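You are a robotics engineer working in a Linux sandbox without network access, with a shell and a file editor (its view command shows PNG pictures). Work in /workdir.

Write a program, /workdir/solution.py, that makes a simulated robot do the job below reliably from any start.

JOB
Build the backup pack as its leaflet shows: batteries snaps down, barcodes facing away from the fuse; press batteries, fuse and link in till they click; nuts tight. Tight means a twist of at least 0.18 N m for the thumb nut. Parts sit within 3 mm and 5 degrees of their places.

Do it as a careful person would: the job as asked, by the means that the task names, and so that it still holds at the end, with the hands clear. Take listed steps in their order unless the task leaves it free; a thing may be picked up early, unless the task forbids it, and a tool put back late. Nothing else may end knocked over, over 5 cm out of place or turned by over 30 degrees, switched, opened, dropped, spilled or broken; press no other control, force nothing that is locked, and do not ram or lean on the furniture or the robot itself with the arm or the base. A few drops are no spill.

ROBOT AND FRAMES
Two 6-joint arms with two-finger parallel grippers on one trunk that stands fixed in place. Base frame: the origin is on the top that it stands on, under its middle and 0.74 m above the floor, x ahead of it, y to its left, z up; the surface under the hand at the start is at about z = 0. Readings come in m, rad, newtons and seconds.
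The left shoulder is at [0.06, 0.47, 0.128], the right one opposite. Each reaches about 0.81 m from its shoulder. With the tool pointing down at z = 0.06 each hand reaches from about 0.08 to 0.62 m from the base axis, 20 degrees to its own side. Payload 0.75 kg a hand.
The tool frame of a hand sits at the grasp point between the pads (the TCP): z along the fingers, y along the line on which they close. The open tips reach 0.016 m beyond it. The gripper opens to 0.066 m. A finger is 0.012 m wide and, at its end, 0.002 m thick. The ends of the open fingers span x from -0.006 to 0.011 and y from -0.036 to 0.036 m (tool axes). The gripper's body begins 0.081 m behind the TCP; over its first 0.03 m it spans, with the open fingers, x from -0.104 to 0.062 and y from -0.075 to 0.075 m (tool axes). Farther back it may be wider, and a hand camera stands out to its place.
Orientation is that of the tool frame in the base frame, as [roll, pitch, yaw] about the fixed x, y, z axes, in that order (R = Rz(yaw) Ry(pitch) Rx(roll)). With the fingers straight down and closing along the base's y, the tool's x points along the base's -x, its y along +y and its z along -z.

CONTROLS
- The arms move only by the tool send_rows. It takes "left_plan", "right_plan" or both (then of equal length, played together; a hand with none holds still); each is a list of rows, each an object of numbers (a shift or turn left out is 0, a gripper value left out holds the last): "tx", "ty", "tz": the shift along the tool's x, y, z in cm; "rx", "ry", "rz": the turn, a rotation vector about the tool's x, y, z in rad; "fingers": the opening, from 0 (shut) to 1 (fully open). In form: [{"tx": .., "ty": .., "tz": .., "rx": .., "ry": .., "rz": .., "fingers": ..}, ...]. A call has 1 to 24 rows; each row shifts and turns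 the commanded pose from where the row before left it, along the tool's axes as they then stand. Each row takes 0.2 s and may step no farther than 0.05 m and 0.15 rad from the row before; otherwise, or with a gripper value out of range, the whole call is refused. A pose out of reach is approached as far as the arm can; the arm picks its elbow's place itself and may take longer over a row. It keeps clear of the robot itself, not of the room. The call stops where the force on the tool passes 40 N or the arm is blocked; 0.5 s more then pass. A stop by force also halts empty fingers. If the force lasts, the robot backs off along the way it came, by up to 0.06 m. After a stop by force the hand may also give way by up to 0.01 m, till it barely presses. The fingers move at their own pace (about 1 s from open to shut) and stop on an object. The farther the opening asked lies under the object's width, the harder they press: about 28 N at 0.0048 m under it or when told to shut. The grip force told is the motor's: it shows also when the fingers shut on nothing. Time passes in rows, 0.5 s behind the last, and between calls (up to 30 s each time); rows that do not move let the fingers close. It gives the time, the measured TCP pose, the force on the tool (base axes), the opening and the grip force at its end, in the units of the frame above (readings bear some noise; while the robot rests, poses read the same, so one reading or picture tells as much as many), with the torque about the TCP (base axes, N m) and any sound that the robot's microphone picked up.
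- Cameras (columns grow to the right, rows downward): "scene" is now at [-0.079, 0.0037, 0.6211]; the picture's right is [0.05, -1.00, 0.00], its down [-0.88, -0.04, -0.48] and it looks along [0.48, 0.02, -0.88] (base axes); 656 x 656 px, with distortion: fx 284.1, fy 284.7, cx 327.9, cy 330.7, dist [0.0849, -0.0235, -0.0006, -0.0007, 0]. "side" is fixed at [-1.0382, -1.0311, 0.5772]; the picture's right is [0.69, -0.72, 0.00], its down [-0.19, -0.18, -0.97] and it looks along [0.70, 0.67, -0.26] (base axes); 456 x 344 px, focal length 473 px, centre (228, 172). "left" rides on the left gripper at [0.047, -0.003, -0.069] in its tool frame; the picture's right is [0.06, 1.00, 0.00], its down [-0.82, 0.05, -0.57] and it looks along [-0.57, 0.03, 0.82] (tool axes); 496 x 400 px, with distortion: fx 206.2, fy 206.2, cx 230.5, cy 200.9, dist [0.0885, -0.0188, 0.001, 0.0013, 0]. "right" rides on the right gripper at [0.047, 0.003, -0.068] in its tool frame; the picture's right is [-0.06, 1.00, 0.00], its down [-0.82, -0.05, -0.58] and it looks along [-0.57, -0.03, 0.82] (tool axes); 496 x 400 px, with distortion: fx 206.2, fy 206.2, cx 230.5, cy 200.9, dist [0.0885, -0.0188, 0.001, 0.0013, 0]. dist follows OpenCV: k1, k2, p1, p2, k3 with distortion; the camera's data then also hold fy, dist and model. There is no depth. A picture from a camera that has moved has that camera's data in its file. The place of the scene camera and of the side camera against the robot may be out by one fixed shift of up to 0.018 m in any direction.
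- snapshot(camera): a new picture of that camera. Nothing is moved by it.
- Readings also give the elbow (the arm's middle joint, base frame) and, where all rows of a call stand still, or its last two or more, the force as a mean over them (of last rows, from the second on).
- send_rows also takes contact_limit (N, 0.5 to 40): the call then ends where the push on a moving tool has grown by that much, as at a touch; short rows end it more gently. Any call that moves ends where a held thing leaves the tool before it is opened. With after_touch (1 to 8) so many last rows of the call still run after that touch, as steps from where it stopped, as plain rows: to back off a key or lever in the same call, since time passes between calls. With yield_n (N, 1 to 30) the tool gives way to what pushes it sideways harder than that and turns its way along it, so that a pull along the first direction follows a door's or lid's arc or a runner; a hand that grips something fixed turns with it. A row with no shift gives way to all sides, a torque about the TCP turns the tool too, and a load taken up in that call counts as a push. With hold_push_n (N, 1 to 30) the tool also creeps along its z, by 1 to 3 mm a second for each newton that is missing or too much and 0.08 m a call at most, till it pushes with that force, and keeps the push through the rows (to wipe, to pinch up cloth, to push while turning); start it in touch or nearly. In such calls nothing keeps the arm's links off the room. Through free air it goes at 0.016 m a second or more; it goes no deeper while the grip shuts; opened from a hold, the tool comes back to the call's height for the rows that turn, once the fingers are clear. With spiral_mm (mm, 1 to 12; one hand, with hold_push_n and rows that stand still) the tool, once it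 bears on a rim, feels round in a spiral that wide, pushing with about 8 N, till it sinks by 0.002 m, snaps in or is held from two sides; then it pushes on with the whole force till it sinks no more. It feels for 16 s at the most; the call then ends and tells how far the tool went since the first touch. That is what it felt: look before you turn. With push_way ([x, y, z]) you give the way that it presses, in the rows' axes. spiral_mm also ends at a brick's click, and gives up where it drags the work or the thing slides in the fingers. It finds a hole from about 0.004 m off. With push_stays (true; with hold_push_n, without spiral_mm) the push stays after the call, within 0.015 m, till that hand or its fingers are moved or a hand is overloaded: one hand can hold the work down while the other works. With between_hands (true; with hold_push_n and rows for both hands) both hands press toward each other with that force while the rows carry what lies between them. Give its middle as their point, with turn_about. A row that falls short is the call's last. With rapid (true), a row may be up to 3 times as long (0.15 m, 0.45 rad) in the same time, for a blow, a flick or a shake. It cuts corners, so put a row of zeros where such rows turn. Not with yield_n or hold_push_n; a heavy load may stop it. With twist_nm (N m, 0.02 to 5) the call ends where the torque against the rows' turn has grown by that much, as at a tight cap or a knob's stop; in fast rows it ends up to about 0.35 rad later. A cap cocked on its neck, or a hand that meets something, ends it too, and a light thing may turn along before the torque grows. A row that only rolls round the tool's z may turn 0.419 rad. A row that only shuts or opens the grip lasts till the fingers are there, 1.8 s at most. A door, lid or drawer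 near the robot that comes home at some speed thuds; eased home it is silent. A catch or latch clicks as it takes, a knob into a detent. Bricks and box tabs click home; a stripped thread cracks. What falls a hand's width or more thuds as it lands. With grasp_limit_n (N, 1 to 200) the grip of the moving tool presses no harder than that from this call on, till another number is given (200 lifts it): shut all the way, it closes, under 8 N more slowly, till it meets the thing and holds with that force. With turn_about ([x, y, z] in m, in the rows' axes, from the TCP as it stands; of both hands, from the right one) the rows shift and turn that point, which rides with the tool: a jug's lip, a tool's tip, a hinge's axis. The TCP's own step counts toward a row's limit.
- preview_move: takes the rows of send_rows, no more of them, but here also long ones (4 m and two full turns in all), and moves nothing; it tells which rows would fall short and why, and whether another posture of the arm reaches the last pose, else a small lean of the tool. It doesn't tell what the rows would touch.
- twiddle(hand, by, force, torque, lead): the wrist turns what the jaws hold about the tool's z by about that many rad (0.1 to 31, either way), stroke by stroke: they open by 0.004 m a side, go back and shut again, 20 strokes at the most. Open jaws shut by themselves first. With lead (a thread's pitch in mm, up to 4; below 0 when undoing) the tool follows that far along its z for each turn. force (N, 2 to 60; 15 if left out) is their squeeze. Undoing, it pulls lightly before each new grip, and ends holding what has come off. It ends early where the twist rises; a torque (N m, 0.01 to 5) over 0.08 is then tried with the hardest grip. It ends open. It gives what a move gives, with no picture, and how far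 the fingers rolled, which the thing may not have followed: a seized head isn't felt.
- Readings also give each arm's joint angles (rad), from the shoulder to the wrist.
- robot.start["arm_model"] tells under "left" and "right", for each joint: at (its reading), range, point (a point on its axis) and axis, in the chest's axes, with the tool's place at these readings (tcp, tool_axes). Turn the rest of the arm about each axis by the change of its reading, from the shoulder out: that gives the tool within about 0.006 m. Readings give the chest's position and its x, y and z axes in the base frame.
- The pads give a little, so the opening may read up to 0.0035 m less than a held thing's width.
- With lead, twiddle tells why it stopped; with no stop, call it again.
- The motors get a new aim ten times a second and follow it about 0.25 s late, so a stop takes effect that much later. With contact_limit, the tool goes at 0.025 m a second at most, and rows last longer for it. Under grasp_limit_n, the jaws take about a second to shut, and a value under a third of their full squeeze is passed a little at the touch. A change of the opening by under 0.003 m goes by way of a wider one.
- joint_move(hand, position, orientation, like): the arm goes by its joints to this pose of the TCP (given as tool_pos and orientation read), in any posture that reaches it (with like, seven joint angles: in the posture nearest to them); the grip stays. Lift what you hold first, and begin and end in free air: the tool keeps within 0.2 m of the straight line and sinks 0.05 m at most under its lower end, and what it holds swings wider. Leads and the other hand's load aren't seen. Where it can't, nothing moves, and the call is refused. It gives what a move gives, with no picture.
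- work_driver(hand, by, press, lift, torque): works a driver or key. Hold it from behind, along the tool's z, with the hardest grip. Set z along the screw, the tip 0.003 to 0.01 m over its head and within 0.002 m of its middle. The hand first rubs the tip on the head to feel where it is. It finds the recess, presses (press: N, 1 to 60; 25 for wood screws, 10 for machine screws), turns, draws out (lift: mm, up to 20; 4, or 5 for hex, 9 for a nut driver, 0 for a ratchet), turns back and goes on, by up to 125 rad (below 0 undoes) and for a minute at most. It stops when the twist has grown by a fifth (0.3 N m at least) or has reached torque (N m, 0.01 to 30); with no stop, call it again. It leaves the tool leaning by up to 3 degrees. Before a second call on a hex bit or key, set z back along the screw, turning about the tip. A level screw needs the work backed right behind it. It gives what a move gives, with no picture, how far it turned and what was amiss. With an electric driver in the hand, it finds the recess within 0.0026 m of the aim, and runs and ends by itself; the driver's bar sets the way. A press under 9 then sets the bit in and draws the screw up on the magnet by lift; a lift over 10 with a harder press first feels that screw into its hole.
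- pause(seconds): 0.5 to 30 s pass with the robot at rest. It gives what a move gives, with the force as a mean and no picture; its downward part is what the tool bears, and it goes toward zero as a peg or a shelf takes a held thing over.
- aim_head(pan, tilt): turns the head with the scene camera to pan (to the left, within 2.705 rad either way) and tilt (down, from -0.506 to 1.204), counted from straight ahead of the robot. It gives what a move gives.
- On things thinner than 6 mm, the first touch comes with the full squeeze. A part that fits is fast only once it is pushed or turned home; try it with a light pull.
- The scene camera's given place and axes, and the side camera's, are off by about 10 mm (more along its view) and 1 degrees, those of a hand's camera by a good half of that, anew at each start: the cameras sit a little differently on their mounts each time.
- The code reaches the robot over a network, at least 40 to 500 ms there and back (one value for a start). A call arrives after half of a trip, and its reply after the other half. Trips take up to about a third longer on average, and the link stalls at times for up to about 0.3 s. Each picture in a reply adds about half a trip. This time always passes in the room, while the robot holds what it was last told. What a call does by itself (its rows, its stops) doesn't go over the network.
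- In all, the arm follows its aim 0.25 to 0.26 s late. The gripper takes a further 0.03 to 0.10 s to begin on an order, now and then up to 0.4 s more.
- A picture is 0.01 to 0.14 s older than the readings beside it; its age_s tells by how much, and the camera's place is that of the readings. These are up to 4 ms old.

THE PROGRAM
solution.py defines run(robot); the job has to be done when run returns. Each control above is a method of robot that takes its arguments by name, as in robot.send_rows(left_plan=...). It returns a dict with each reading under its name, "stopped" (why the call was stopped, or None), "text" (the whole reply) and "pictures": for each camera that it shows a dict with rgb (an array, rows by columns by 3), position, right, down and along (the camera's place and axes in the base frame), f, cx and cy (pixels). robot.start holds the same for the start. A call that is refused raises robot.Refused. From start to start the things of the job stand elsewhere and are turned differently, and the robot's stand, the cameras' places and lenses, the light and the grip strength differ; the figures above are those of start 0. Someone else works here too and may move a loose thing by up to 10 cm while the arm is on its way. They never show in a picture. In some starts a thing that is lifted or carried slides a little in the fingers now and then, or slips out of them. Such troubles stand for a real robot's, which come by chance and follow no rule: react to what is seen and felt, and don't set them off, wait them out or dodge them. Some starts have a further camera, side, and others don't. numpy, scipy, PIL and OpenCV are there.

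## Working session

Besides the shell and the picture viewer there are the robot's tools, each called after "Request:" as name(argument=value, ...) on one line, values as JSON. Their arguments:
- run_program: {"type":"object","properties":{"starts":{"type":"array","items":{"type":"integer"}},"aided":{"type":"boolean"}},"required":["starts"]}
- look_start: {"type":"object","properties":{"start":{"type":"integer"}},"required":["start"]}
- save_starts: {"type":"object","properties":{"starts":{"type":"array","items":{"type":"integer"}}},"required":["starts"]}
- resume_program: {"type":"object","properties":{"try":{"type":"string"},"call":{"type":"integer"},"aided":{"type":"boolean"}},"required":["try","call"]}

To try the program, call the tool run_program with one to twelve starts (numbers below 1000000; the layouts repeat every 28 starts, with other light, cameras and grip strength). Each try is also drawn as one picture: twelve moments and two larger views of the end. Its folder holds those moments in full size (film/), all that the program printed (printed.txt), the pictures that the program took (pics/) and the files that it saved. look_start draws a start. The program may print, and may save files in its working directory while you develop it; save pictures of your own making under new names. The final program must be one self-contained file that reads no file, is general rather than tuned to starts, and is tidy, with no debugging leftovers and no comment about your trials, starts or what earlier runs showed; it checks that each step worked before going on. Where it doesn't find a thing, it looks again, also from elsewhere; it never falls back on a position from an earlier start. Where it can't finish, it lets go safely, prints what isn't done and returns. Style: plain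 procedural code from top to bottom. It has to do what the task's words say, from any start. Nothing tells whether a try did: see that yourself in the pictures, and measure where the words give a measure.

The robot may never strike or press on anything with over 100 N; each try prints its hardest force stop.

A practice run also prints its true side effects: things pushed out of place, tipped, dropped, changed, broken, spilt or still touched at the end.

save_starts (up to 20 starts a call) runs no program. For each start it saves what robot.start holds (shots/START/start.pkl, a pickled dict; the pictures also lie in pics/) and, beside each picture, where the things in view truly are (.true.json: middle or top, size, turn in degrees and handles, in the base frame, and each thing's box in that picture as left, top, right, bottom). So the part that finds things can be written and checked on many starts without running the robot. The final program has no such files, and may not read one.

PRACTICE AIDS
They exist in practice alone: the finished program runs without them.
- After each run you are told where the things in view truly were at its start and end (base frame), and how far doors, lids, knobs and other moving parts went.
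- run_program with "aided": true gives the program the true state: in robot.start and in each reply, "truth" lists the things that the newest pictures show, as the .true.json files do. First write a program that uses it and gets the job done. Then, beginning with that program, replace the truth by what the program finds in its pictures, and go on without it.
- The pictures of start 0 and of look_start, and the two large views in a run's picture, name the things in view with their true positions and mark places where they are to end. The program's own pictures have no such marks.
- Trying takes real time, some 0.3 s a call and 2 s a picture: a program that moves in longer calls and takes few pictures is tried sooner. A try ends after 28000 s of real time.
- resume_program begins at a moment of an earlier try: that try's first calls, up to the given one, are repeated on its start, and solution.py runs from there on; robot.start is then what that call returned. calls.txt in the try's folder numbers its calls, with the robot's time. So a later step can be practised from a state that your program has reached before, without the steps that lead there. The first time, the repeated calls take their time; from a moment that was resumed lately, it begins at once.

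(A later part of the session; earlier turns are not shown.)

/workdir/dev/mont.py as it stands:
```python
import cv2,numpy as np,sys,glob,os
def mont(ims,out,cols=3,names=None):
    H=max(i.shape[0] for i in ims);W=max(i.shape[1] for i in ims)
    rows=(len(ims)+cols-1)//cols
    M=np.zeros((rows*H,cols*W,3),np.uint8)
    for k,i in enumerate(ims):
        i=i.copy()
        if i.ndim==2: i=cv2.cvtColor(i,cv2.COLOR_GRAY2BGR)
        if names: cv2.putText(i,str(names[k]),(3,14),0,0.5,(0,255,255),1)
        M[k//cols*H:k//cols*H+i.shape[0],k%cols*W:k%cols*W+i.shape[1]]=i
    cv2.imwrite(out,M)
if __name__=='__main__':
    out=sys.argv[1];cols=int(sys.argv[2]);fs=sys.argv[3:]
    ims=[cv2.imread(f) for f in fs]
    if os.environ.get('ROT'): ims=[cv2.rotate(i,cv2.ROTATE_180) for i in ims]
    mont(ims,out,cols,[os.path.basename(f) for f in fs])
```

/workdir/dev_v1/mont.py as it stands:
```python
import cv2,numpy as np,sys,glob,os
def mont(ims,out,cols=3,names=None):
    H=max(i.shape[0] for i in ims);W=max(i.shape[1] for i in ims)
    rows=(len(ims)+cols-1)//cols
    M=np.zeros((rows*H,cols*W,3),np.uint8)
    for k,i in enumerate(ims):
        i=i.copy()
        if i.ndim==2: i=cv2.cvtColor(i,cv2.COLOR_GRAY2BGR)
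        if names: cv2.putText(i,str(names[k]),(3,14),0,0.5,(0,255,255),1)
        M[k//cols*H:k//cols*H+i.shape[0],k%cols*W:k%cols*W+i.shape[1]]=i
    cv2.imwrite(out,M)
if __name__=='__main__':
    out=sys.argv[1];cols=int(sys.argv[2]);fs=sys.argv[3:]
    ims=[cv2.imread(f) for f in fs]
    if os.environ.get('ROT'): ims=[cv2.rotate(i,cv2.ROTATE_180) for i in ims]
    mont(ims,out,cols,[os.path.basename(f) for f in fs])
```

View /workdir/tmp/m.png

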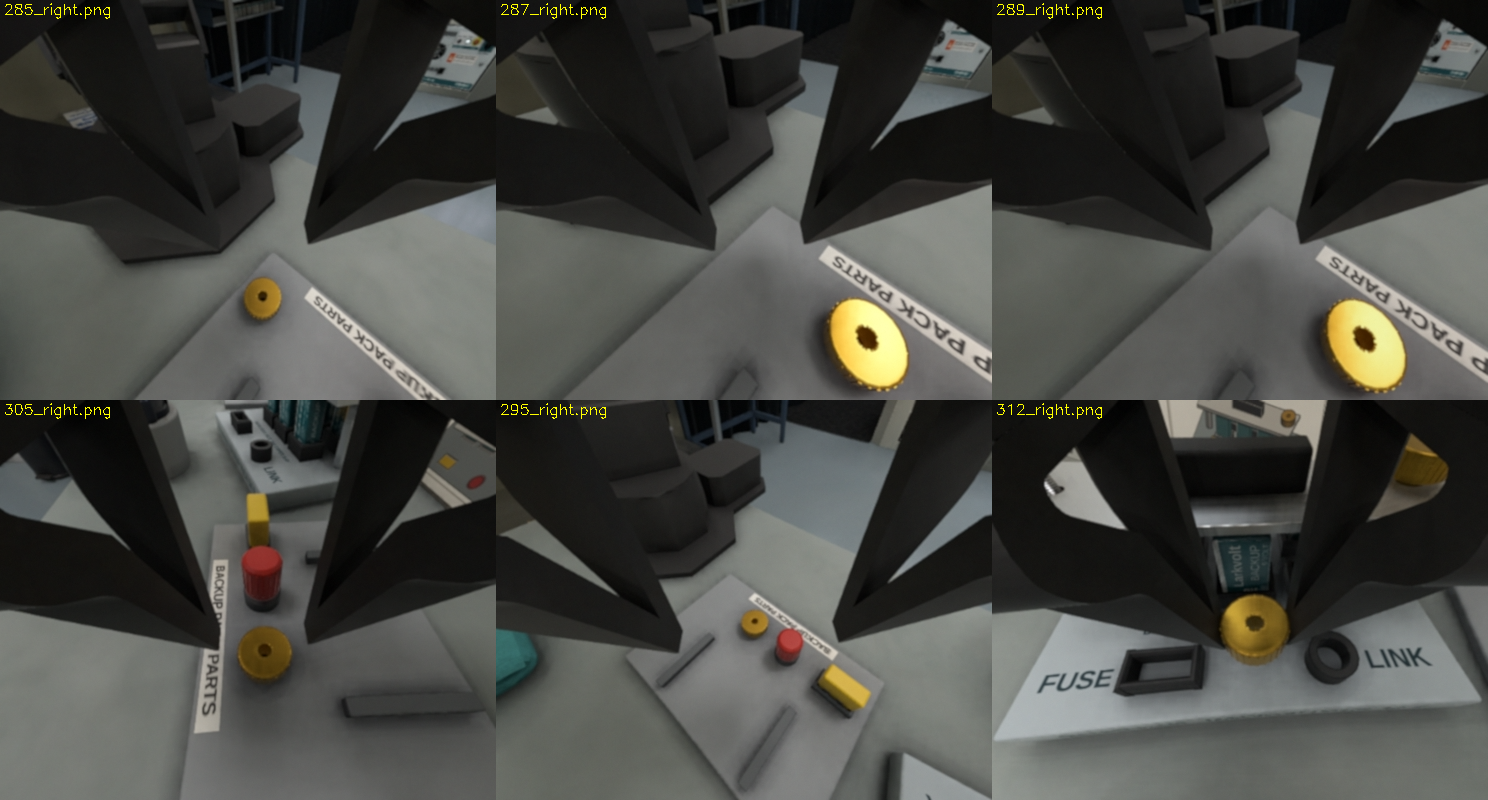

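Request:
run_program(starts=[201,202,203,204,205,206,207,208,209,210,211,212])

```text
start 201: the program ran to its end; ended at 632 s after 389 calls; force stops 0; side effects: none; picture: runs/043_start201/film.png
truly, at the start (base frame, m): backup pack base middle [0.159, -0.006, 0.043], turned -73.0 degrees; clamp plate middle [0.185, -0.252, 0.028], turned -95.0 degrees; backup battery middle [0.189, 0.351, 0.032], turned -86.0 degrees; backup battery middle [0.193, 0.291, 0.032], turned 94.0 degrees; backup battery middle [0.197, 0.232, 0.032], turned -86.0 degrees; backup battery middle [0.135, 0.348, 0.032], turned 94.0 degrees; backup battery middle [0.138, 0.288, 0.032], turned -86.0 degrees; backup battery middle [0.142, 0.228, 0.032], turned -86.0 degrees; thumb nut middle [0.118, -0.276, 0.016], turned 85.0 degrees; thumb nut middle [0.114, -0.323, 0.016], turned 85.0 degrees; fuse carrier middle [0.126, -0.177, 0.025], turned -95.0 degrees; link plug middle [0.122, -0.229, 0.027], turned 85.0 degrees; backup pack leaflet middle [0.389, 0.022, 0.133], turned -86.0 degrees; battery board middle [0.158, 0.289, 0.011], turned -86.0 degrees; vacuum head leaflet middle [0.621, 0.02, 0.133], turned -90.0 degrees; yellow t-shirt middle [0.315, 0.519, 0.011], its own corners (two of the hem, then the upper outer ends) [[0.435, 0.543, 0.013], [0.433, 0.478, 0.009], [0.347, 0.449, 0.009], [0.348, 0.592, 0.011]], the middle of its top edge [0.44, 0.522, 0.008], 27% lying open
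truly, at the end (base frame, m): backup pack base middle [0.157, -0.008, 0.043], turned -74.0 degrees; clamp plate middle [0.176, -0.003, 0.081], turned -74.0 degrees; backup battery middle [0.185, 0.046, 0.045], turned -74.0 degrees; backup battery middle [0.197, 0.003, 0.045], turned -74.0 degrees; backup battery middle [0.209, -0.039, 0.045], turned -75.0 degrees; backup battery middle [0.145, 0.034, 0.045], turned -74.0 degrees; backup battery middle [0.156, -0.008, 0.045], turned -74.0 degrees; backup battery middle [0.168, -0.05, 0.045], turned -75.0 degrees; thumb nut middle [0.199, -0.081, 0.082], turned 12.0 degrees; thumb nut middle [0.155, 0.077, 0.082], turned 162.0 degrees; fuse carrier middle [0.099, 0.018, 0.038], turned -74.0 degrees; link plug middle [0.121, -0.06, 0.04], turned 106.0 degrees; battery board middle [0.158, 0.289, 0.011], turned -86.0 degrees; clamp board middle [0.152, -0.251, 0.009], turned -94.0 degrees; teal t-shirt middle [0.365, -0.481, 0.011], its own corners (two of the hem, then the upper outer ends) [[0.485, -0.457, 0.013], [0.483, -0.522, 0.009], [0.397, -0.551, 0.009], [0.398, -0.408, 0.011]], the middle of its top edge [0.49, -0.478, 0.008], 28% lying open; yellow t-shirt middle [0.315, 0.519, 0.011], its own corners (two of the hem, then the upper outer ends) [[0.435, 0.543, 0.013], [0.433, 0.478, 0.009], [0.347, 0.449, 0.009], [0.348, 0.592, 0.011]], the middle of its top edge [0.44, 0.522, 0.008], 27% lying open
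The backup pack is built.

start 202: the program ran to its end; ended at 771 s after 398 calls; force stops 0; side effects: none; picture: runs/043_start202/film.png
truly, at the start (base frame, m): backup pack base middle [0.167, -0.007, 0.043], turned -96.0 degrees; clamp plate middle [0.193, -0.25, 0.028], turned -90.0 degrees; backup battery middle [0.195, 0.35, 0.032], turned -90.0 degrees; backup battery middle [0.195, 0.29, 0.032], turned 90.0 degrees; backup battery middle [0.195, 0.23, 0.032], turned -90.0 degrees; backup battery middle [0.14, 0.35, 0.032], turned 90.0 degrees; backup battery middle [0.14, 0.29, 0.032], turned -90.0 degrees; backup battery middle [0.14, 0.23, 0.032], turned -90.0 degrees; thumb nut middle [0.128, -0.28, 0.016], turned 90.0 degrees; thumb nut middle [0.128, -0.327, 0.016], turned 90.0 degrees; fuse carrier middle [0.128, -0.18, 0.025], turned -90.0 degrees; link plug middle [0.128, -0.232, 0.027], turned 90.0 degrees; backup pack leaflet middle [0.389, 0.02, 0.133], turned -93.0 degrees; vacuum head leaflet middle [0.621, 0.02, 0.133], turned -90.0 degrees; battery board middle [0.16, 0.29, 0.011], turned -90.0 degrees; clamp board middle [0.16, -0.25, 0.009], turned -90.0 degrees
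truly, at the end (base frame, m): backup pack base middle [0.166, -0.007, 0.043], turned -97.0 degrees; clamp plate middle [0.186, -0.009, 0.081], turned -97.0 degrees; backup battery middle [0.212, 0.032, 0.045], turned -97.0 degrees; backup battery middle [0.207, -0.012, 0.045], turned -97.0 degrees; backup battery middle [0.202, -0.056, 0.045], turned -96.0 degrees; backup battery middle [0.171, 0.037, 0.045], turned -97.0 degrees; backup battery middle [0.166, -0.007, 0.045], turned -96.0 degrees; backup battery middle [0.16, -0.051, 0.045], turned -96.0 degrees; thumb nut middle [0.177, -0.091, 0.082], turned -116.0 degrees; thumb nut middle [0.196, 0.072, 0.082], turned -169.0 degrees; fuse carrier middle [0.122, 0.038, 0.038], turned -96.0 degrees; link plug middle [0.113, -0.041, 0.039], turned 83.0 degrees; battery board middle [0.159, 0.291, 0.011], turned -90.0 degrees; clamp board middle [0.16, -0.25, 0.009], turned -90.0 degrees; yellow t-shirt middle [0.315, 0.52, 0.011], its own corners (two of the hem, then the upper outer ends) [[0.435, 0.543, 0.013], [0.433, 0.478, 0.009], [0.347, 0.449, 0.009], [0.348, 0.592, 0.011]], the middle of its top edge [0.44, 0.522, 0.008], 27% lying open; teal t-shirt middle [0.366, -0.48, 0.011], its own corners (two of the hem, then the upper outer ends) [[0.485, -0.457, 0.013], [0.483, -0.522, 0.009], [0.397, -0.551, 0.009], [0.398, -0.408, 0.011]], the middle of its top edge [0.491, -0.478, 0.008], 28% lying open
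The backup pack is built.

start 203: the program ran to its end; ended at 755 s after 392 calls; force stops 0; side effects: none; picture: runs/043_start203/film.png
truly, at the start (base frame, m): backup pack base middle [0.15, -0.015, 0.043], turned -91.0 degrees; clamp plate middle [0.154, -0.251, 0.028], turned -93.0 degrees; backup battery middle [0.196, 0.356, 0.032], turned -94.0 degrees; backup battery middle [0.191, 0.296, 0.032], turned 86.0 degrees; backup battery middle [0.187, 0.236, 0.032], turned -94.0 degrees; backup battery middle [0.141, 0.36, 0.032], turned 86.0 degrees; backup battery middle [0.136, 0.3, 0.032], turned -94.0 degrees; backup battery middle [0.132, 0.24, 0.032], turned -94.0 degrees; thumb nut middle [0.088, -0.277, 0.016], turned 87.0 degrees; thumb nut middle [0.085, -0.324, 0.016], turned 87.0 degrees; fuse carrier middle [0.093, -0.177, 0.025], turned -93.0 degrees; link plug middle [0.09, -0.229, 0.027], turned 87.0 degrees; backup pack leaflet middle [0.395, 0.125, 0.133], turned -91.0 degrees; yellow t-shirt middle [0.315, 0.519, 0.011], its own corners (two of the hem, then the upper outer ends) [[0.435, 0.543, 0.013], [0.433, 0.478, 0.009], [0.347, 0.449, 0.009], [0.348, 0.592, 0.011]], the middle of its top edge [0.44, 0.522, 0.008], 27% lying open; battery board middle [0.156, 0.299, 0.011], turned -94.0 degrees; vacuum head leaflet middle [0.621, 0.02, 0.133], turned -90.0 degrees
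truly, at the end (base frame, m): backup pack base middle [0.15, -0.015, 0.043], turned -91.0 degrees; clamp plate middle [0.169, -0.016, 0.081], turned -91.0 degrees; backup battery middle [0.192, 0.028, 0.045], turned -92.0 degrees; backup battery middle [0.191, -0.016, 0.045], turned -91.0 degrees; backup battery middle [0.19, -0.06, 0.045], turned -91.0 degrees; backup battery middle [0.15, 0.029, 0.045], turned -91.0 degrees; backup battery middle [0.149, -0.015, 0.045], turned -91.0 degrees; backup battery middle [0.148, -0.059, 0.045], turned -91.0 degrees; thumb nut middle [0.168, -0.098, 0.082], turned -32.0 degrees; thumb nut middle [0.171, 0.066, 0.082], turned -31.0 degrees; fuse carrier middle [0.102, 0.026, 0.038], turned -92.0 degrees; link plug middle [0.1, -0.054, 0.04], turned 89.0 degrees; battery board middle [0.156, 0.3, 0.011], turned -95.0 degrees; clamp board middle [0.121, -0.251, 0.009], turned -93.0 degrees; yellow t-shirt middle [0.315, 0.519, 0.011], its own corners (two of the hem, then the upper outer ends) [[0.435, 0.543, 0.013], [0.433, 0.478, 0.009], [0.347, 0.449, 0.009], [0.348, 0.592, 0.011]], the middle of its top edge [0.44, 0.522, 0.008], 27% lying open; teal t-shirt middle [0.365, -0.481, 0.011], its own corners (two of the hem, then the upper outer ends) [[0.485, -0.457, 0.013], [0.483, -0.522, 0.009], [0.397, -0.551, 0.009], [0.398, -0.408, 0.011]], the middle of its top edge [0.49, -0.478, 0.008], 28% lying open
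The backup pack is built.

start 204: the program ran to its end; ended at 769 s after 428 calls; force stops 0; side effects: none; picture: runs/043_start204/film.png
truly, at the start (base frame, m): backup pack base middle [0.201, -0.003, 0.043], turned -93.0 degrees; clamp plate middle [0.163, -0.237, 0.028], turned -70.0 degrees; backup battery middle [0.187, 0.341, 0.032], turned -87.0 degrees; backup battery middle [0.19, 0.281, 0.032], turned 93.0 degrees; backup battery middle [0.194, 0.221, 0.032], turned -87.0 degrees; backup battery middle [0.132, 0.338, 0.032], turned 93.0 degrees; backup battery middle [0.136, 0.278, 0.032], turned -87.0 degrees; backup battery middle [0.139, 0.218, 0.032], turned -87.0 degrees; thumb nut middle [0.112, -0.288, 0.016], turned 110.0 degrees; thumb nut middle [0.128, -0.332, 0.016], turned 110.0 degrees; fuse carrier middle [0.079, -0.193, 0.025], turned -70.0 degrees; link plug middle [0.096, -0.242, 0.027], turned 110.0 degrees; backup pack leaflet middle [0.402, 0.021, 0.133], turned -90.0 degrees; yellow t-shirt middle [0.315, 0.519, 0.011], its own corners (two of the hem, then the upper outer ends) [[0.435, 0.543, 0.013], [0.433, 0.478, 0.009], [0.347, 0.449, 0.009], [0.348, 0.592, 0.011]], the middle of its top edge [0.44, 0.522, 0.008], 27% lying open; battery board middle [0.156, 0.279, 0.011], turned -87.0 degrees; clamp board middle [0.132, -0.249, 0.009], turned -70.0 degrees
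truly, at the end (base frame, m): backup pack base middle [0.201, -0.003, 0.043], turned -93.0 degrees; clamp plate middle [0.221, -0.003, 0.081], turned -93.0 degrees; backup battery middle [0.245, 0.039, 0.045], turned -93.0 degrees; backup battery middle [0.242, -0.005, 0.045], turned -93.0 degrees; backup battery middle [0.24, -0.049, 0.045], turned -92.0 degrees; backup battery middle [0.203, 0.041, 0.045], turned -93.0 degrees; backup battery middle [0.2, -0.003, 0.045], turned -93.0 degrees; backup battery middle [0.198, -0.047, 0.045], turned -93.0 degrees; thumb nut middle [0.217, -0.086, 0.082], turned -31.0 degrees; thumb nut middle [0.225, 0.078, 0.082], turned -167.0 degrees; fuse carrier middle [0.154, 0.039, 0.038], turned -93.0 degrees; link plug middle [0.15, -0.04, 0.039], turned 87.0 degrees; battery board middle [0.155, 0.279, 0.011], turned -87.0 degrees; clamp board middle [0.132, -0.249, 0.009], turned -70.0 degrees; teal t-shirt middle [0.365, -0.481, 0.011], its own corners (two of the hem, then the upper outer ends) [[0.485, -0.457, 0.013], [0.483, -0.522, 0.009], [0.397, -0.551, 0.009], [0.398, -0.408, 0.011]], the middle of its top edge [0.49, -0.478, 0.008], 28% lying open; yellow t-shirt middle [0.315, 0.519, 0.011], its own corners (two of the hem, then the upper outer ends) [[0.435, 0.543, 0.013], [0.433, 0.478, 0.009], [0.347, 0.449, 0.009], [0.348, 0.592, 0.011]], the middle of its top edge [0.44, 0.522, 0.008], 27% lying open
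the plate does not go down the studs
The backup pack is built.

start 205: the program ran to its end; ended at 864 s after 433 calls; force stops 0; side effects: none; picture: runs/043_start205/film.png
truly, at the start (base frame, m): backup pack base middle [0.167, 0.014, 0.043], turned -105.0 degrees; clamp plate middle [0.181, -0.242, 0.028], turned -72.0 degrees; backup battery middle [0.195, 0.35, 0.032], turned -90.0 degrees; backup battery middle [0.195, 0.29, 0.032], turned 90.0 degrees; backup battery middle [0.195, 0.23, 0.032], turned -90.0 degrees; backup battery middle [0.14, 0.35, 0.032], turned 90.0 degrees; backup battery middle [0.14, 0.29, 0.032], turned -90.0 degrees; backup battery middle [0.14, 0.23, 0.032], turned -90.0 degrees; thumb nut middle [0.129, -0.29, 0.016], turned 108.0 degrees; thumb nut middle [0.143, -0.335, 0.016], turned 108.0 degrees; fuse carrier middle [0.098, -0.195, 0.025], turned -72.0 degrees; link plug middle [0.114, -0.245, 0.027], turned 108.0 degrees; backup pack leaflet middle [0.396, 0.024, 0.133], turned -88.0 degrees; battery board middle [0.16, 0.29, 0.011], turned -90.0 degrees; clamp board middle [0.15, -0.252, 0.009], turned -72.0 degrees; yellow t-shirt middle [0.315, 0.519, 0.011], its own corners (two of the hem, then the upper outer ends) [[0.435, 0.543, 0.013], [0.433, 0.478, 0.009], [0.347, 0.449, 0.009], [0.348, 0.592, 0.011]], the middle of its top edge [0.44, 0.522, 0.008], 27% lying open
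truly, at the end (base frame, m): backup pack base middle [0.167, 0.014, 0.043], turned -105.0 degrees; clamp plate middle [0.187, 0.01, 0.081], turned -105.0 degrees; backup battery middle [0.218, 0.046, 0.045], turned -103.0 degrees; backup battery middle [0.207, 0.004, 0.045], turned -104.0 degrees; backup battery middle [0.195, -0.039, 0.045], turned -105.0 degrees; backup battery middle [0.177, 0.057, 0.045], turned -105.0 degrees; backup battery middle [0.166, 0.014, 0.045], turned -105.0 degrees; backup battery middle [0.155, -0.028, 0.045], turned -105.0 degrees; thumb nut middle [0.165, -0.07, 0.082], turned -74.0 degrees; thumb nut middle [0.207, 0.088, 0.082], turned 180.0 degrees; fuse carrier middle [0.13, 0.065, 0.038], turned -105.0 degrees; link plug middle [0.109, -0.012, 0.04], turned 75.0 degrees; battery board middle [0.16, 0.29, 0.011], turned -90.0 degrees; clamp board middle [0.15, -0.252, 0.009], turned -72.0 degrees; teal t-shirt middle [0.365, -0.481, 0.011], its own corners (two of the hem, then the upper outer ends) [[0.485, -0.457, 0.013], [0.483, -0.522, 0.009], [0.397, -0.551, 0.009], [0.398, -0.408, 0.011]], the middle of its top edge [0.49, -0.478, 0.008], 28% lying open; yellow t-shirt middle [0.315, 0.519, 0.011], its own corners (two of the hem, then the upper outer ends) [[0.435, 0.543, 0.013], [0.433, 0.478, 0.009], [0.347, 0.449, 0.009], [0.348, 0.592, 0.011]], the middle of its top edge [0.44, 0.522, 0.008], 27% lying open
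the plate has slipped out of the fingers
The backup pack is built.

start 206: the program ran to its end; ended at 895 s after 458 calls; force stops 0; side effects: none; picture: runs/043_start206/film.png
truly, at the start (base frame, m): backup pack base middle [0.184, 0.016, 0.043], turned -98.0 degrees; clamp plate middle [0.194, -0.241, 0.028], turned -92.0 degrees; backup battery middle [0.195, 0.35, 0.032], turned -90.0 degrees; backup battery middle [0.195, 0.29, 0.032], turned 90.0 degrees; backup battery middle [0.195, 0.23, 0.032], turned -90.0 degrees; backup battery middle [0.14, 0.35, 0.032], turned 90.0 degrees; backup battery middle [0.14, 0.29, 0.032], turned -90.0 degrees; backup battery middle [0.14, 0.23, 0.032], turned -90.0 degrees; thumb nut middle [0.128, -0.27, 0.016], turned 88.0 degrees; thumb nut middle [0.127, -0.317, 0.016], turned 88.0 degrees; fuse carrier middle [0.131, -0.17, 0.025], turned -92.0 degrees; link plug middle [0.13, -0.222, 0.027], turned 88.0 degrees; backup pack leaflet middle [0.395, 0.034, 0.133], turned -91.0 degrees; battery board middle [0.16, 0.29, 0.011], turned -90.0 degrees; yellow t-shirt middle [0.315, 0.52, 0.011], its own corners (two of the hem, then the upper outer ends) [[0.435, 0.543, 0.013], [0.433, 0.478, 0.009], [0.347, 0.449, 0.009], [0.348, 0.592, 0.011]], the middle of its top edge [0.44, 0.522, 0.008], 27% lying open; clamp board middle [0.161, -0.241, 0.009], turned -92.0 degrees
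truly, at the end (base frame, m): backup pack base middle [0.182, 0.014, 0.043], turned -99.0 degrees; clamp plate middle [0.201, 0.012, 0.081], turned -98.0 degrees; backup battery middle [0.23, 0.052, 0.045], turned -99.0 degrees; backup battery middle [0.223, 0.008, 0.045], turned -99.0 degrees; backup battery middle [0.217, -0.035, 0.045], turned -98.0 degrees; backup battery middle [0.188, 0.058, 0.045], turned -99.0 degrees; backup battery middle [0.181, 0.015, 0.045], turned -98.0 degrees; backup battery middle [0.175, -0.029, 0.045], turned -99.0 degrees; thumb nut middle [0.19, -0.07, 0.082], turned -55.0 degrees; thumb nut middle [0.214, 0.093, 0.082], turned 125.0 degrees; fuse carrier middle [0.14, 0.061, 0.038], turned -98.0 degrees; link plug middle [0.128, -0.018, 0.039], turned 82.0 degrees; battery board middle [0.159, 0.291, 0.011], turned -90.0 degrees; clamp board middle [0.161, -0.241, 0.009], turned -92.0 degrees; teal t-shirt middle [0.366, -0.48, 0.011], its own corners (two of the hem, then the upper outer ends) [[0.485, -0.457, 0.013], [0.483, -0.522, 0.009], [0.397, -0.551, 0.009], [0.398, -0.408, 0.011]], the middle of its top edge [0.491, -0.478, 0.008], 28% lying open; yellow t-shirt middle [0.315, 0.52, 0.011], its own corners (two of the hem, then the upper outer ends) [[0.435, 0.543, 0.013], [0.433, 0.478, 0.009], [0.347, 0.449, 0.009], [0.348, 0.592, 0.011]], the middle of its top edge [0.44, 0.522, 0.008], 27% lying open
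the battery has slipped out of the fingers
the battery has slipped out of the fingers
The backup pack is built.

start 207: the program ran to its end; ended at 829 s after 425 calls; force stops 0; side effects: none; picture: runs/043_start207/film.png
truly, at the start (base frame, m): backup pack base middle [0.165, 0.055, 0.043], turned -93.0 degrees; clamp plate middle [0.172, -0.235, 0.028], turned -90.0 degrees; backup battery middle [0.184, 0.366, 0.032], turned -85.0 degrees; backup battery middle [0.19, 0.306, 0.032], turned 95.0 degrees; backup battery middle [0.195, 0.247, 0.032], turned -85.0 degrees; backup battery middle [0.129, 0.361, 0.032], turned 95.0 degrees; backup battery middle [0.135, 0.301, 0.032], turned -85.0 degrees; backup battery middle [0.141, 0.242, 0.032], turned -85.0 degrees; thumb nut middle [0.107, -0.266, 0.016], turned 90.0 degrees; thumb nut middle [0.108, -0.313, 0.016], turned 90.0 degrees; fuse carrier middle [0.106, -0.166, 0.025], turned -90.0 degrees; link plug middle [0.107, -0.218, 0.027], turned 90.0 degrees; teal t-shirt middle [0.365, -0.481, 0.011], its own corners (two of the hem, then the upper outer ends) [[0.485, -0.457, 0.013], [0.483, -0.522, 0.009], [0.397, -0.551, 0.009], [0.398, -0.408, 0.011]], the middle of its top edge [0.49, -0.478, 0.008], 28% lying open; box leaflet middle [0.621, -0.412, 0.133], turned -90.0 degrees; battery board middle [0.155, 0.303, 0.011], turned -85.0 degrees; yellow t-shirt middle [0.315, 0.519, 0.011], its own corners (two of the hem, then the upper outer ends) [[0.435, 0.543, 0.013], [0.433, 0.478, 0.009], [0.347, 0.449, 0.009], [0.348, 0.592, 0.011]], the middle of its top edge [0.44, 0.522, 0.008], 27% lying open
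truly, at the end (base frame, m): backup pack base middle [0.165, 0.056, 0.043], turned -93.0 degrees; clamp plate middle [0.186, 0.055, 0.081], turned -93.0 degrees; backup battery middle [0.209, 0.097, 0.045], turned -93.0 degrees; backup battery middle [0.206, 0.053, 0.045], turned -93.0 degrees; backup battery middle [0.204, 0.01, 0.045], turned -93.0 degrees; backup battery middle [0.167, 0.1, 0.045], turned -93.0 degrees; backup battery middle [0.165, 0.056, 0.045], turned -93.0 degrees; backup battery middle [0.162, 0.012, 0.045], turned -93.0 degrees; thumb nut middle [0.181, -0.027, 0.082], turned -34.0 degrees; thumb nut middle [0.19, 0.136, 0.082], turned -119.0 degrees; fuse carrier middle [0.119, 0.098, 0.038], turned -92.0 degrees; link plug middle [0.114, 0.018, 0.04], turned 88.0 degrees; battery board middle [0.155, 0.304, 0.011], turned -85.0 degrees; clamp board middle [0.138, -0.235, 0.009], turned -89.0 degrees; yellow t-shirt middle [0.315, 0.519, 0.011], its own corners (two of the hem, then the upper outer ends) [[0.435, 0.543, 0.013], [0.433, 0.478, 0.009], [0.347, 0.449, 0.009], [0.348, 0.592, 0.011]], the middle of its top edge [0.44, 0.522, 0.008], 27% lying open; teal t-shirt middle [0.365, -0.481, 0.011], its own corners (two of the hem, then the upper outer ends) [[0.485, -0.457, 0.013], [0.483, -0.522, 0.009], [0.397, -0.551, 0.009], [0.398, -0.408, 0.011]], the middle of its top edge [0.49, -0.478, 0.008], 28% lying open
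The backup pack is built.

start 208: the program ran to its end; ended at 761 s after 439 calls; force stops 0; side effects: none; picture: runs/043_start208/film.png
truly, at the start (base frame, m): backup pack base middle [0.171, 0.019, 0.043], turned -89.0 degrees; clamp plate middle [0.154, -0.23, 0.028], turned -86.0 degrees; backup battery middle [0.191, 0.365, 0.032], turned -89.0 degrees; backup battery middle [0.191, 0.305, 0.032], turned 91.0 degrees; backup battery middle [0.192, 0.245, 0.032], turned -89.0 degrees; backup battery middle [0.136, 0.364, 0.032], turned 91.0 degrees; backup battery middle [0.136, 0.304, 0.032], turned -89.0 degrees; backup battery middle [0.137, 0.244, 0.032], turned -89.0 degrees; thumb nut middle [0.091, -0.265, 0.016], turned 94.0 degrees; thumb nut middle [0.095, -0.312, 0.016], turned 94.0 degrees; fuse carrier middle [0.084, -0.165, 0.025], turned -86.0 degrees; link plug middle [0.088, -0.217, 0.027], turned 94.0 degrees; teal t-shirt middle [0.365, -0.481, 0.011], its own corners (two of the hem, then the upper outer ends) [[0.485, -0.457, 0.013], [0.483, -0.522, 0.009], [0.397, -0.551, 0.009], [0.398, -0.408, 0.011]], the middle of its top edge [0.49, -0.478, 0.008], 28% lying open; box leaflet middle [0.621, -0.412, 0.133], turned -90.0 degrees; yellow t-shirt middle [0.315, 0.519, 0.011], its own corners (two of the hem, then the upper outer ends) [[0.435, 0.543, 0.013], [0.433, 0.478, 0.009], [0.347, 0.449, 0.009], [0.348, 0.592, 0.011]], the middle of its top edge [0.44, 0.522, 0.008], 27% lying open; battery board middle [0.156, 0.305, 0.011], turned -89.0 degrees
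truly, at the end (base frame, m): backup pack base middle [0.168, 0.017, 0.043], turned -91.0 degrees; clamp plate middle [0.187, 0.015, 0.081], turned -92.0 degrees; backup battery middle [0.21, 0.059, 0.045], turned -92.0 degrees; backup battery middle [0.209, 0.016, 0.045], turned -92.0 degrees; backup battery middle [0.208, -0.028, 0.045], turned -91.0 degrees; backup battery middle [0.168, 0.061, 0.045], turned -91.0 degrees; backup battery middle [0.167, 0.016, 0.045], turned -91.0 degrees; backup battery middle [0.166, -0.027, 0.045], turned -92.0 degrees; thumb nut middle [0.186, -0.066, 0.082], turned -130.0 degrees; thumb nut middle [0.19, 0.098, 0.082], turned 178.0 degrees; fuse carrier middle [0.12, 0.058, 0.038], turned -91.0 degrees; link plug middle [0.118, -0.023, 0.04], turned 89.0 degrees; battery board middle [0.156, 0.305, 0.011], turned -89.0 degrees; clamp board middle [0.121, -0.233, 0.009], turned -85.0 degrees; teal t-shirt middle [0.365, -0.481, 0.011], its own corners (two of the hem, then the upper outer ends) [[0.485, -0.457, 0.013], [0.483, -0.522, 0.009], [0.397, -0.551, 0.009], [0.398, -0.408, 0.011]], the middle of its top edge [0.49, -0.478, 0.008], 28% lying open; yellow t-shirt middle [0.315, 0.519, 0.011], its own corners (two of the hem, then the upper outer ends) [[0.435, 0.543, 0.013], [0.433, 0.478, 0.009], [0.347, 0.449, 0.009], [0.348, 0.592, 0.011]], the middle of its top edge [0.44, 0.522, 0.008], 27% lying open
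The backup pack is built.

start 209: the program ran to its end; ended at 692 s after 404 calls; force stops 0; side effects: none; picture: runs/043_start209/film.png
truly, at the start (base frame, m): backup pack base middle [0.143, 0.021, 0.043], turned -89.0 degrees; clamp plate middle [0.161, -0.251, 0.028], turned -101.0 degrees; backup battery middle [0.195, 0.35, 0.032], turned -90.0 degrees; backup battery middle [0.195, 0.29, 0.032], turned 90.0 degrees; backup battery middle [0.195, 0.23, 0.032], turned -90.0 degrees; backup battery middle [0.14, 0.35, 0.032], turned 90.0 degrees; backup battery middle [0.14, 0.29, 0.032], turned -90.0 degrees; backup battery middle [0.14, 0.23, 0.032], turned -90.0 degrees; thumb nut middle [0.091, -0.268, 0.016], turned 79.0 degrees; thumb nut middle [0.082, -0.314, 0.016], turned 79.0 degrees; fuse carrier middle [0.111, -0.17, 0.025], turned -101.0 degrees; link plug middle [0.101, -0.221, 0.027], turned 79.0 degrees; backup pack leaflet middle [0.395, 0.111, 0.133], turned -92.0 degrees; vacuum head leaflet middle [0.621, 0.02, 0.133], turned -90.0 degrees; clamp board middle [0.129, -0.245, 0.009], turned -101.0 degrees; battery board middle [0.16, 0.29, 0.011], turned -90.0 degrees
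truly, at the end (base frame, m): backup pack base middle [0.143, 0.021, 0.043], turned -89.0 degrees; clamp plate middle [0.162, 0.022, 0.081], turned -90.0 degrees; backup battery middle [0.184, 0.065, 0.045], turned -90.0 degrees; backup battery middle [0.184, 0.021, 0.045], turned -89.0 degrees; backup battery middle [0.142, 0.065, 0.046], turned -90.0 degrees; backup battery middle [0.142, 0.021, 0.045], turned -90.0 degrees; backup battery middle [0.143, -0.023, 0.045], turned -89.0 degrees; thumb nut middle [0.164, -0.061, 0.082], turned -27.0 degrees; thumb nut middle [0.162, 0.103, 0.082], turned 103.0 degrees; fuse carrier middle [0.094, 0.061, 0.038], turned -89.0 degrees; link plug middle [0.094, -0.02, 0.039], turned 91.0 degrees; battery board middle [0.16, 0.291, 0.011], turned -90.0 degrees; clamp board middle [0.129, -0.245, 0.009], turned -101.0 degrees; teal t-shirt middle [0.366, -0.48, 0.011], its own corners (two of the hem, then the upper outer ends) [[0.485, -0.457, 0.013], [0.483, -0.522, 0.009], [0.397, -0.551, 0.009], [0.398, -0.408, 0.011]], the middle of its top edge [0.491, -0.478, 0.008], 28% lying open; yellow t-shirt middle [0.315, 0.52, 0.011], its own corners (two of the hem, then the upper outer ends) [[0.435, 0.543, 0.013], [0.433, 0.478, 0.009], [0.347, 0.449, 0.009], [0.348, 0.592, 0.011]], the middle of its top edge [0.44, 0.522, 0.008], 27% lying open; backup pack leaflet middle [0.395, 0.111, 0.133], turned -92.0 degrees
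The backup pack is built.

start 210: the program ran to its end; ended at 567 s after 356 calls; force stops 0; side effects: none; picture: runs/043_start210/film.png
truly, at the start (base frame, m): backup pack base middle [0.142, -0.005, 0.043], turned -94.0 degrees; clamp plate middle [0.172, -0.251, 0.028], turned -93.0 degrees; backup battery middle [0.195, 0.35, 0.032], turned -90.0 degrees; backup battery middle [0.195, 0.29, 0.032], turned 90.0 degrees; backup battery middle [0.195, 0.23, 0.032], turned -90.0 degrees; backup battery middle [0.14, 0.35, 0.032], turned 90.0 degrees; backup battery middle [0.14, 0.29, 0.032], turned -90.0 degrees; backup battery middle [0.14, 0.23, 0.032], turned -90.0 degrees; thumb nut middle [0.105, -0.277, 0.016], turned 87.0 degrees; thumb nut middle [0.102, -0.324, 0.016], turned 87.0 degrees; fuse carrier middle [0.111, -0.177, 0.025], turned -93.0 degrees; link plug middle [0.108, -0.229, 0.027], turned 87.0 degrees; backup pack leaflet middle [0.368, 0.001, 0.133], turned -84.0 degrees; battery board middle [0.16, 0.29, 0.011], turned -90.0 degrees; vacuum head leaflet middle [0.621, 0.02, 0.133], turned -90.0 degrees; clamp board middle [0.139, -0.249, 0.009], turned -93.0 degrees
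truly, at the end (base frame, m): backup pack base middle [0.142, -0.005, 0.043], turned -94.0 degrees; clamp plate middle [0.161, -0.005, 0.081], turned -94.0 degrees; backup battery middle [0.186, 0.037, 0.045], turned -94.0 degrees; backup battery middle [0.183, -0.007, 0.045], turned -93.0 degrees; backup battery middle [0.18, -0.051, 0.045], turned -94.0 degrees; backup battery middle [0.144, 0.039, 0.045], turned -94.0 degrees; backup battery middle [0.141, -0.005, 0.045], turned -94.0 degrees; backup battery middle [0.138, -0.049, 0.045], turned -94.0 degrees; thumb nut middle [0.157, -0.088, 0.082], turned -33.0 degrees; thumb nut middle [0.167, 0.076, 0.082], turned 149.0 degrees; fuse carrier middle [0.096, 0.038, 0.038], turned -94.0 degrees; link plug middle [0.091, -0.041, 0.039], turned 87.0 degrees; battery board middle [0.16, 0.291, 0.011], turned -90.0 degrees; clamp board middle [0.139, -0.249, 0.009], turned -93.0 degrees; teal t-shirt middle [0.366, -0.48, 0.011], its own corners (two of the hem, then the upper outer ends) [[0.485, -0.457, 0.013], [0.483, -0.522, 0.009], [0.397, -0.551, 0.009], [0.398, -0.408, 0.011]], the middle of its top edge [0.491, -0.478, 0.008], 28% lying open; yellow t-shirt middle [0.315, 0.52, 0.011], its own corners (two of the hem, then the upper outer ends) [[0.435, 0.543, 0.013], [0.433, 0.478, 0.009], [0.347, 0.449, 0.009], [0.348, 0.592, 0.011]], the middle of its top edge [0.44, 0.522, 0.008], 27% lying open
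The backup pack is built.

start 211: the program ran to its end; ended at 665 s after 387 calls; force stops 0; side effects: none; picture: runs/043_start211/film.png
truly, at the start (base frame, m): backup pack base middle [0.153, 0.016, 0.043], turned -103.0 degrees; clamp plate middle [0.137, -0.243, 0.028], turned -93.0 degrees; backup battery middle [0.195, 0.35, 0.032], turned -90.0 degrees; backup battery middle [0.195, 0.29, 0.032], turned 90.0 degrees; backup battery middle [0.195, 0.23, 0.032], turned -90.0 degrees; backup battery middle [0.14, 0.35, 0.032], turned 90.0 degrees; backup battery middle [0.14, 0.29, 0.032], turned -90.0 degrees; backup battery middle [0.14, 0.23, 0.032], turned -90.0 degrees; thumb nut middle [0.071, -0.269, 0.016], turned 87.0 degrees; thumb nut middle [0.068, -0.316, 0.016], turned 87.0 degrees; fuse carrier middle [0.077, -0.169, 0.025], turned -93.0 degrees; link plug middle [0.074, -0.221, 0.027], turned 87.0 degrees; backup pack leaflet middle [0.359, 0.06, 0.133], turned -89.0 degrees; battery board middle [0.16, 0.29, 0.011], turned -90.0 degrees; yellow t-shirt middle [0.315, 0.52, 0.011], its own corners (two of the hem, then the upper outer ends) [[0.435, 0.543, 0.013], [0.433, 0.478, 0.009], [0.347, 0.449, 0.009], [0.348, 0.592, 0.011]], the middle of its top edge [0.44, 0.522, 0.008], 27% lying open; vacuum head leaflet middle [0.621, 0.02, 0.133], turned -90.0 degrees
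truly, at the end (base frame, m): backup pack base middle [0.153, 0.016, 0.043], turned -103.0 degrees; clamp plate middle [0.171, 0.012, 0.081], turned -103.0 degrees; backup battery middle [0.202, 0.05, 0.045], turned -102.0 degrees; backup battery middle [0.193, 0.007, 0.045], turned -103.0 degrees; backup battery middle [0.183, -0.036, 0.045], turned -103.0 degrees; backup battery middle [0.162, 0.059, 0.045], turned -103.0 degrees; backup battery middle [0.152, 0.016, 0.045], turned -103.0 degrees; backup battery middle [0.142, -0.027, 0.045], turned -103.0 degrees; thumb nut middle [0.154, -0.068, 0.082], turned -46.0 degrees; thumb nut middle [0.19, 0.092, 0.082], turned 84.0 degrees; fuse carrier middle [0.114, 0.066, 0.038], turned -103.0 degrees; link plug middle [0.096, -0.012, 0.039], turned 78.0 degrees; battery board middle [0.16, 0.29, 0.011], turned -90.0 degrees; clamp board middle [0.105, -0.241, 0.009], turned -93.0 degrees; teal t-shirt middle [0.366, -0.48, 0.011], its own corners (two of the hem, then the upper outer ends) [[0.485, -0.457, 0.013], [0.483, -0.522, 0.009], [0.397, -0.551, 0.009], [0.398, -0.408, 0.011]], the middle of its top edge [0.491, -0.478, 0.008], 28% lying open; yellow t-shirt middle [0.315, 0.52, 0.011], its own corners (two of the hem, then the upper outer ends) [[0.435, 0.543, 0.013], [0.433, 0.478, 0.009], [0.347, 0.449, 0.009], [0.348, 0.592, 0.011]], the middle of its top edge [0.44, 0.522, 0.008], 27% lying open
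The backup pack is built.

start 212: the program ran to its end; ended at 688 s after 379 calls; force stops 0; side effects: none; picture: runs/043_start212/film.png
truly, at the start (base frame, m): backup pack base middle [0.15, -0.014, 0.043], turned -87.0 degrees; clamp plate middle [0.178, -0.244, 0.028], turned -69.0 degrees; backup battery middle [0.192, 0.348, 0.032], turned -88.0 degrees; backup battery middle [0.195, 0.288, 0.032], turned 92.0 degrees; backup battery middle [0.198, 0.228, 0.032], turned -88.0 degrees; backup battery middle [0.137, 0.345, 0.032], turned 92.0 degrees; backup battery middle [0.14, 0.285, 0.032], turned -88.0 degrees; backup battery middle [0.143, 0.225, 0.032], turned -88.0 degrees; thumb nut middle [0.128, -0.295, 0.016], turned 111.0 degrees; thumb nut middle [0.145, -0.339, 0.016], turned 111.0 degrees; fuse carrier middle [0.093, -0.202, 0.025], turned -69.0 degrees; link plug middle [0.111, -0.25, 0.027], turned 111.0 degrees; backup pack leaflet middle [0.389, -0.057, 0.133], turned -96.0 degrees; vacuum head leaflet middle [0.621, 0.02, 0.133], turned -90.0 degrees; battery board middle [0.16, 0.286, 0.011], turned -88.0 degrees; clamp board middle [0.148, -0.256, 0.009], turned -69.0 degrees
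truly, at the end (base frame, m): backup pack base middle [0.15, -0.014, 0.043], turned -87.0 degrees; clamp plate middle [0.169, -0.012, 0.081], turned -87.0 degrees; backup battery middle [0.188, 0.033, 0.045], turned -87.0 degrees; backup battery middle [0.191, -0.011, 0.045], turned -88.0 degrees; backup battery middle [0.193, -0.055, 0.045], turned -86.0 degrees; backup battery middle [0.146, 0.031, 0.045], turned -87.0 degrees; backup battery middle [0.149, -0.014, 0.045], turned -87.0 degrees; backup battery middle [0.151, -0.057, 0.045], turned -87.0 degrees; thumb nut middle [0.174, -0.094, 0.082], turned 6.0 degrees; thumb nut middle [0.165, 0.069, 0.082], turned 22.0 degrees; fuse carrier middle [0.099, 0.024, 0.038], turned -87.0 degrees; link plug middle [0.103, -0.056, 0.039], turned 93.0 degrees; battery board middle [0.16, 0.287, 0.011], turned -88.0 degrees; clamp board middle [0.147, -0.256, 0.009], turned -69.0 degrees; yellow t-shirt middle [0.315, 0.519, 0.011], its own corners (two of the hem, then the upper outer ends) [[0.435, 0.543, 0.013], [0.433, 0.478, 0.009], [0.347, 0.449, 0.009], [0.348, 0.592, 0.011]], the middle of its top edge [0.44, 0.522, 0.008], 27% lying open; teal t-shirt middle [0.365, -0.481, 0.011], its own corners (two of the hem, then the upper outer ends) [[0.485, -0.457, 0.013], [0.483, -0.522, 0.009], [0.397, -0.551, 0.009], [0.398, -0.408, 0.011]], the middle of its top edge [0.49, -0.478, 0.008], 28% lying open
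The backup pack is built.
```

```bash
cd /workdir; cat > dev/ends.py <<'EOF'
import sys,glob,cv2,numpy as np
from mont import mont
ims=[];names=[]
for d in sorted(glob.glob('/workdir/runs/%03d_start*'%int(sys.argv[1]))):
    i=cv2.imread(sorted(glob.glob(d+'/film/*.png'))[-1]); h,w=i.shape[:2]
    c=i[int(h*0.44):int(h*0.68),int(w*0.2):int(w*0.8)]
    ims.append(cv2.resize(c,(600,240),interpolation=cv2.INTER_CUBIC)); names.append(d.split('start')[1])
mont(ims,'/workdir/tmp/m.png',3,names)
EOF
cd dev; python3 ends.py 43; ls ../runs/043_start209/pics/*.png | xargs -n1 basename | tr '\n' ' '
```

```text
000_left.png 000_right.png 000_scene.png 000_side.png 008_scene.png 010_left.png 013_left.png 015_right.png 017_right.png 020_right.png 022_right.png 025_right.png 029_left.png 031_left.png 034_left.png 038_left.png 040_left.png 049_left.png 058_left.png 060_left.png 063_left.png 070_left.png 081_left.png 084_left.png 091_left.png 099_left.png 101_left.png 104_left.png 111_left.png 124_left.png 129_left.png 131_left.png 134_left.png 142_left.png 144_left.png 152_left.png 154_left.png 161_left.png 169_left.png 173_right.png 175_right.png 181_right.png 184_right.png 186_right.png 193_right.png 196_right.png 198_right.png 204_right.png 206_right.png 224_right.png 274_right.png 295_right.png 297_right.png 300_right.png 306_right.png 308_right.png 317_left.png 323_left.png 325_left.png 345_left.png 391_left.png 409_left.png 412_right.png 414_right.png 420_right.png 429_right.png 433_right.png 439_right.png 449_right.png 
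```

View /workdir/tmp/m.png

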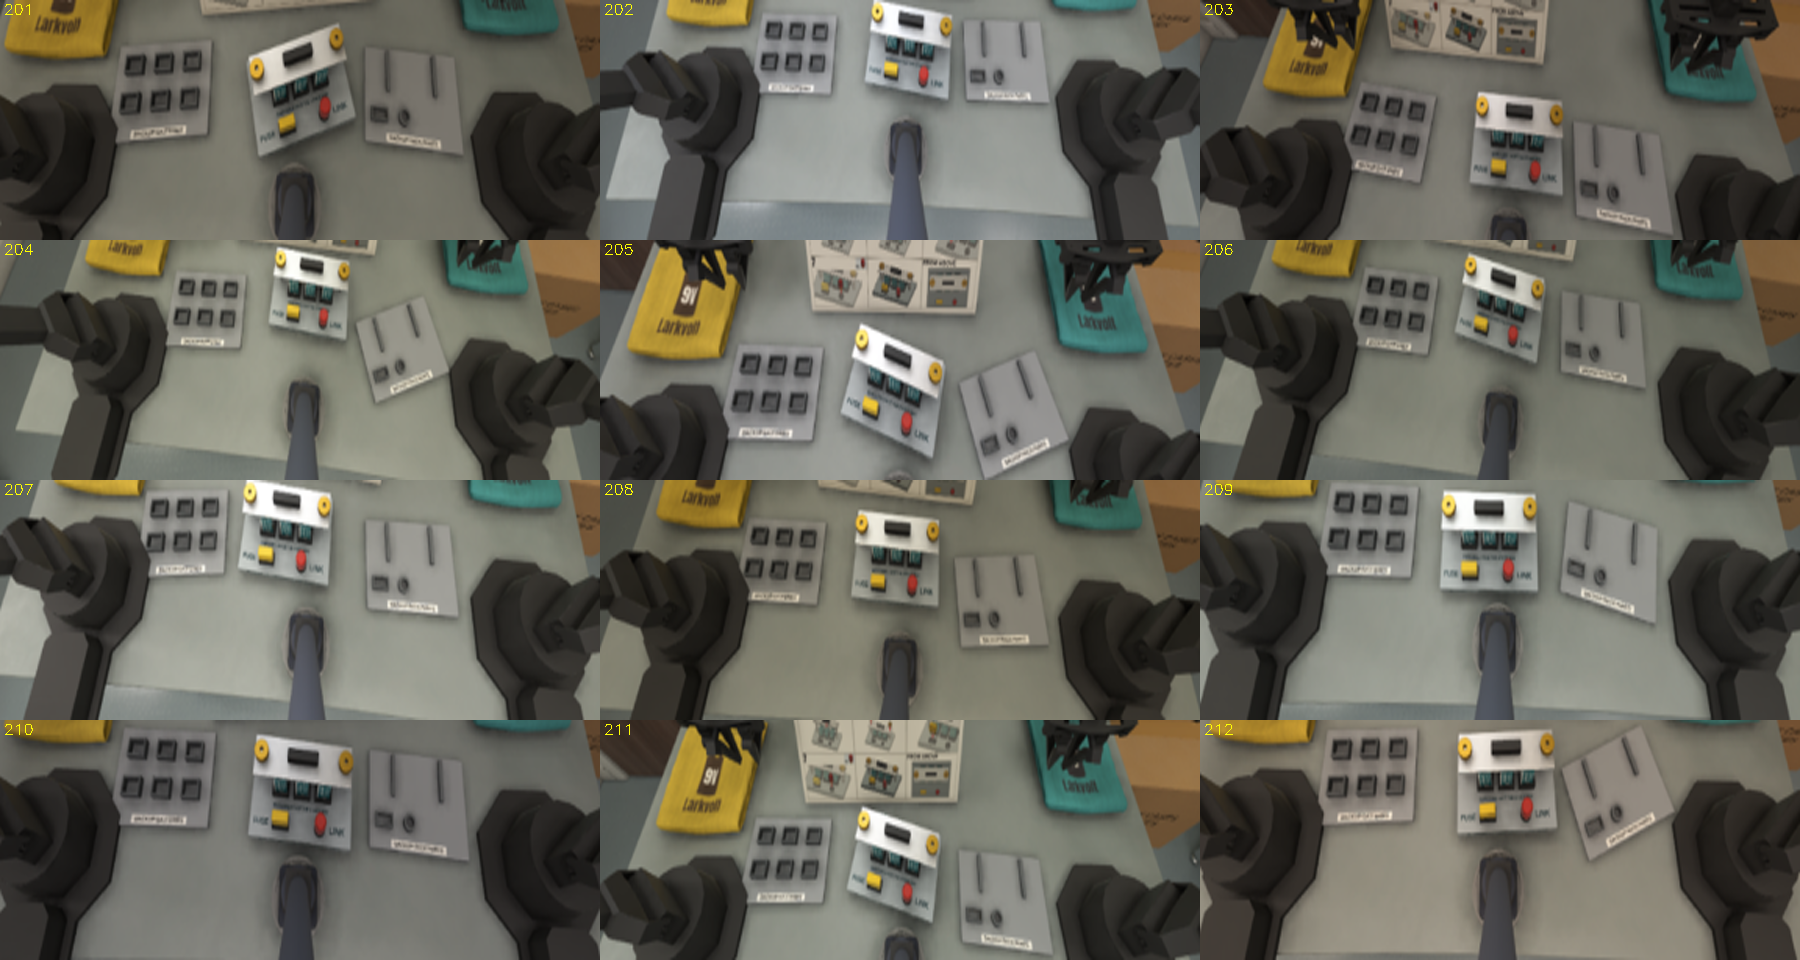

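```bash
cd /workdir/runs; ls 043_start204/pics/*.png | xargs -n1 basename | tr '\n' ' ' | cut -c400-1100; echo; awk '$1>=135 && $1<=200' 043_start204/calls.txt | awk '{printf "%s:%s:%s ", $1,$2,$4}'; cd 043_start209/pics; ROT=1 python3 /workdir/dev/mont.py /workdir/tmp/m.png 3 111_left.png 169_left.png 449_right.png
```

```text
16_left.png 123_left.png 131_left.png 133_left.png 135_left.png 144_left.png 146_left.png 158_left.png 163_left.png 165_left.png 172_left.png 179_left.png 183_right.png 185_right.png 192_right.png 202_scene.png 204_right.png 211_scene.png 214_right.png 217_right.png 219_right.png 221_right.png 225_right.png 231_right.png 233_right.png 242_right.png 244_right.png 247_right.png 249_right.png 255_right.png 272_right.png 320_right.png 335_right.png 338_right.png 340_right.png 346_right.png 348_right.png 357_left.png 363_left.png 383_left.png 428_left.png 442_left.png 445_right.png 451_right.png 453_right.png 461_right.png 463_right.png 469_right.png 476_right.png 

135:211.6:snapshot 136:214.3:send_rows 137:214.4:snapshot 138:215.9:send_rows 139:217.3:send_rows 140:218.4:send_rows 141:219.8:send_rows 142:223.4:send_rows 143:223.5:snapshot 144:225.6:send_rows 145:227.0:send_rows 146:229.0:send_rows 147:230.0:send_rows 148:231.0:send_rows 149:232.5:send_rows 150:232.6:snapshot 151:237.4:send_rows 152:239.4:send_rows 153:239.5:snapshot 154:241.7:send_rows 155:241.8:snapshot 156:243.8:send_rows 157:245.2:send_rows 158:246.7:send_rows 159:248.2:send_rows 160:251.4:send_rows 161:251.5:snapshot 162:253.6:send_rows 163:254.6:send_rows 164:256.4:send_rows 165:265.0:send_rows 166:266.4:send_rows 167:267.6:send_rows 168:268.5:joint_move 169:272.1:send_rows 170:272.3:snapshot 171:276.5:send_rows 172:276.6:snapshot 173:278.7:send_rows 174:280.4:send_rows 175:281.4:send_rows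 176:282.6:send_rows 177:284.0:send_rows 178:286.4:send_rows 179:286.5:snapshot 180:295.9:send_rows 181:298.1:send_rows 182:298.2:snapshot 183:302.3:send_rows 184:302.4:snapshot 185:307.3:send_rows 186:307.4:snapshot 187:310.7:send_rows 188:310.8:snapshot 189:327.7:send_rows 190:331.8:send_rows 191:331.9:snapshot 192:333.9:send_rows 193:335.3:send_rows 194:336.8:send_rows 195:338.2:send_rows 196:341.4:send_rows 197:341.6:snapshot 198:344.6:send_rows 199:344.7:snapshot 200:347.0:send_rows 
```

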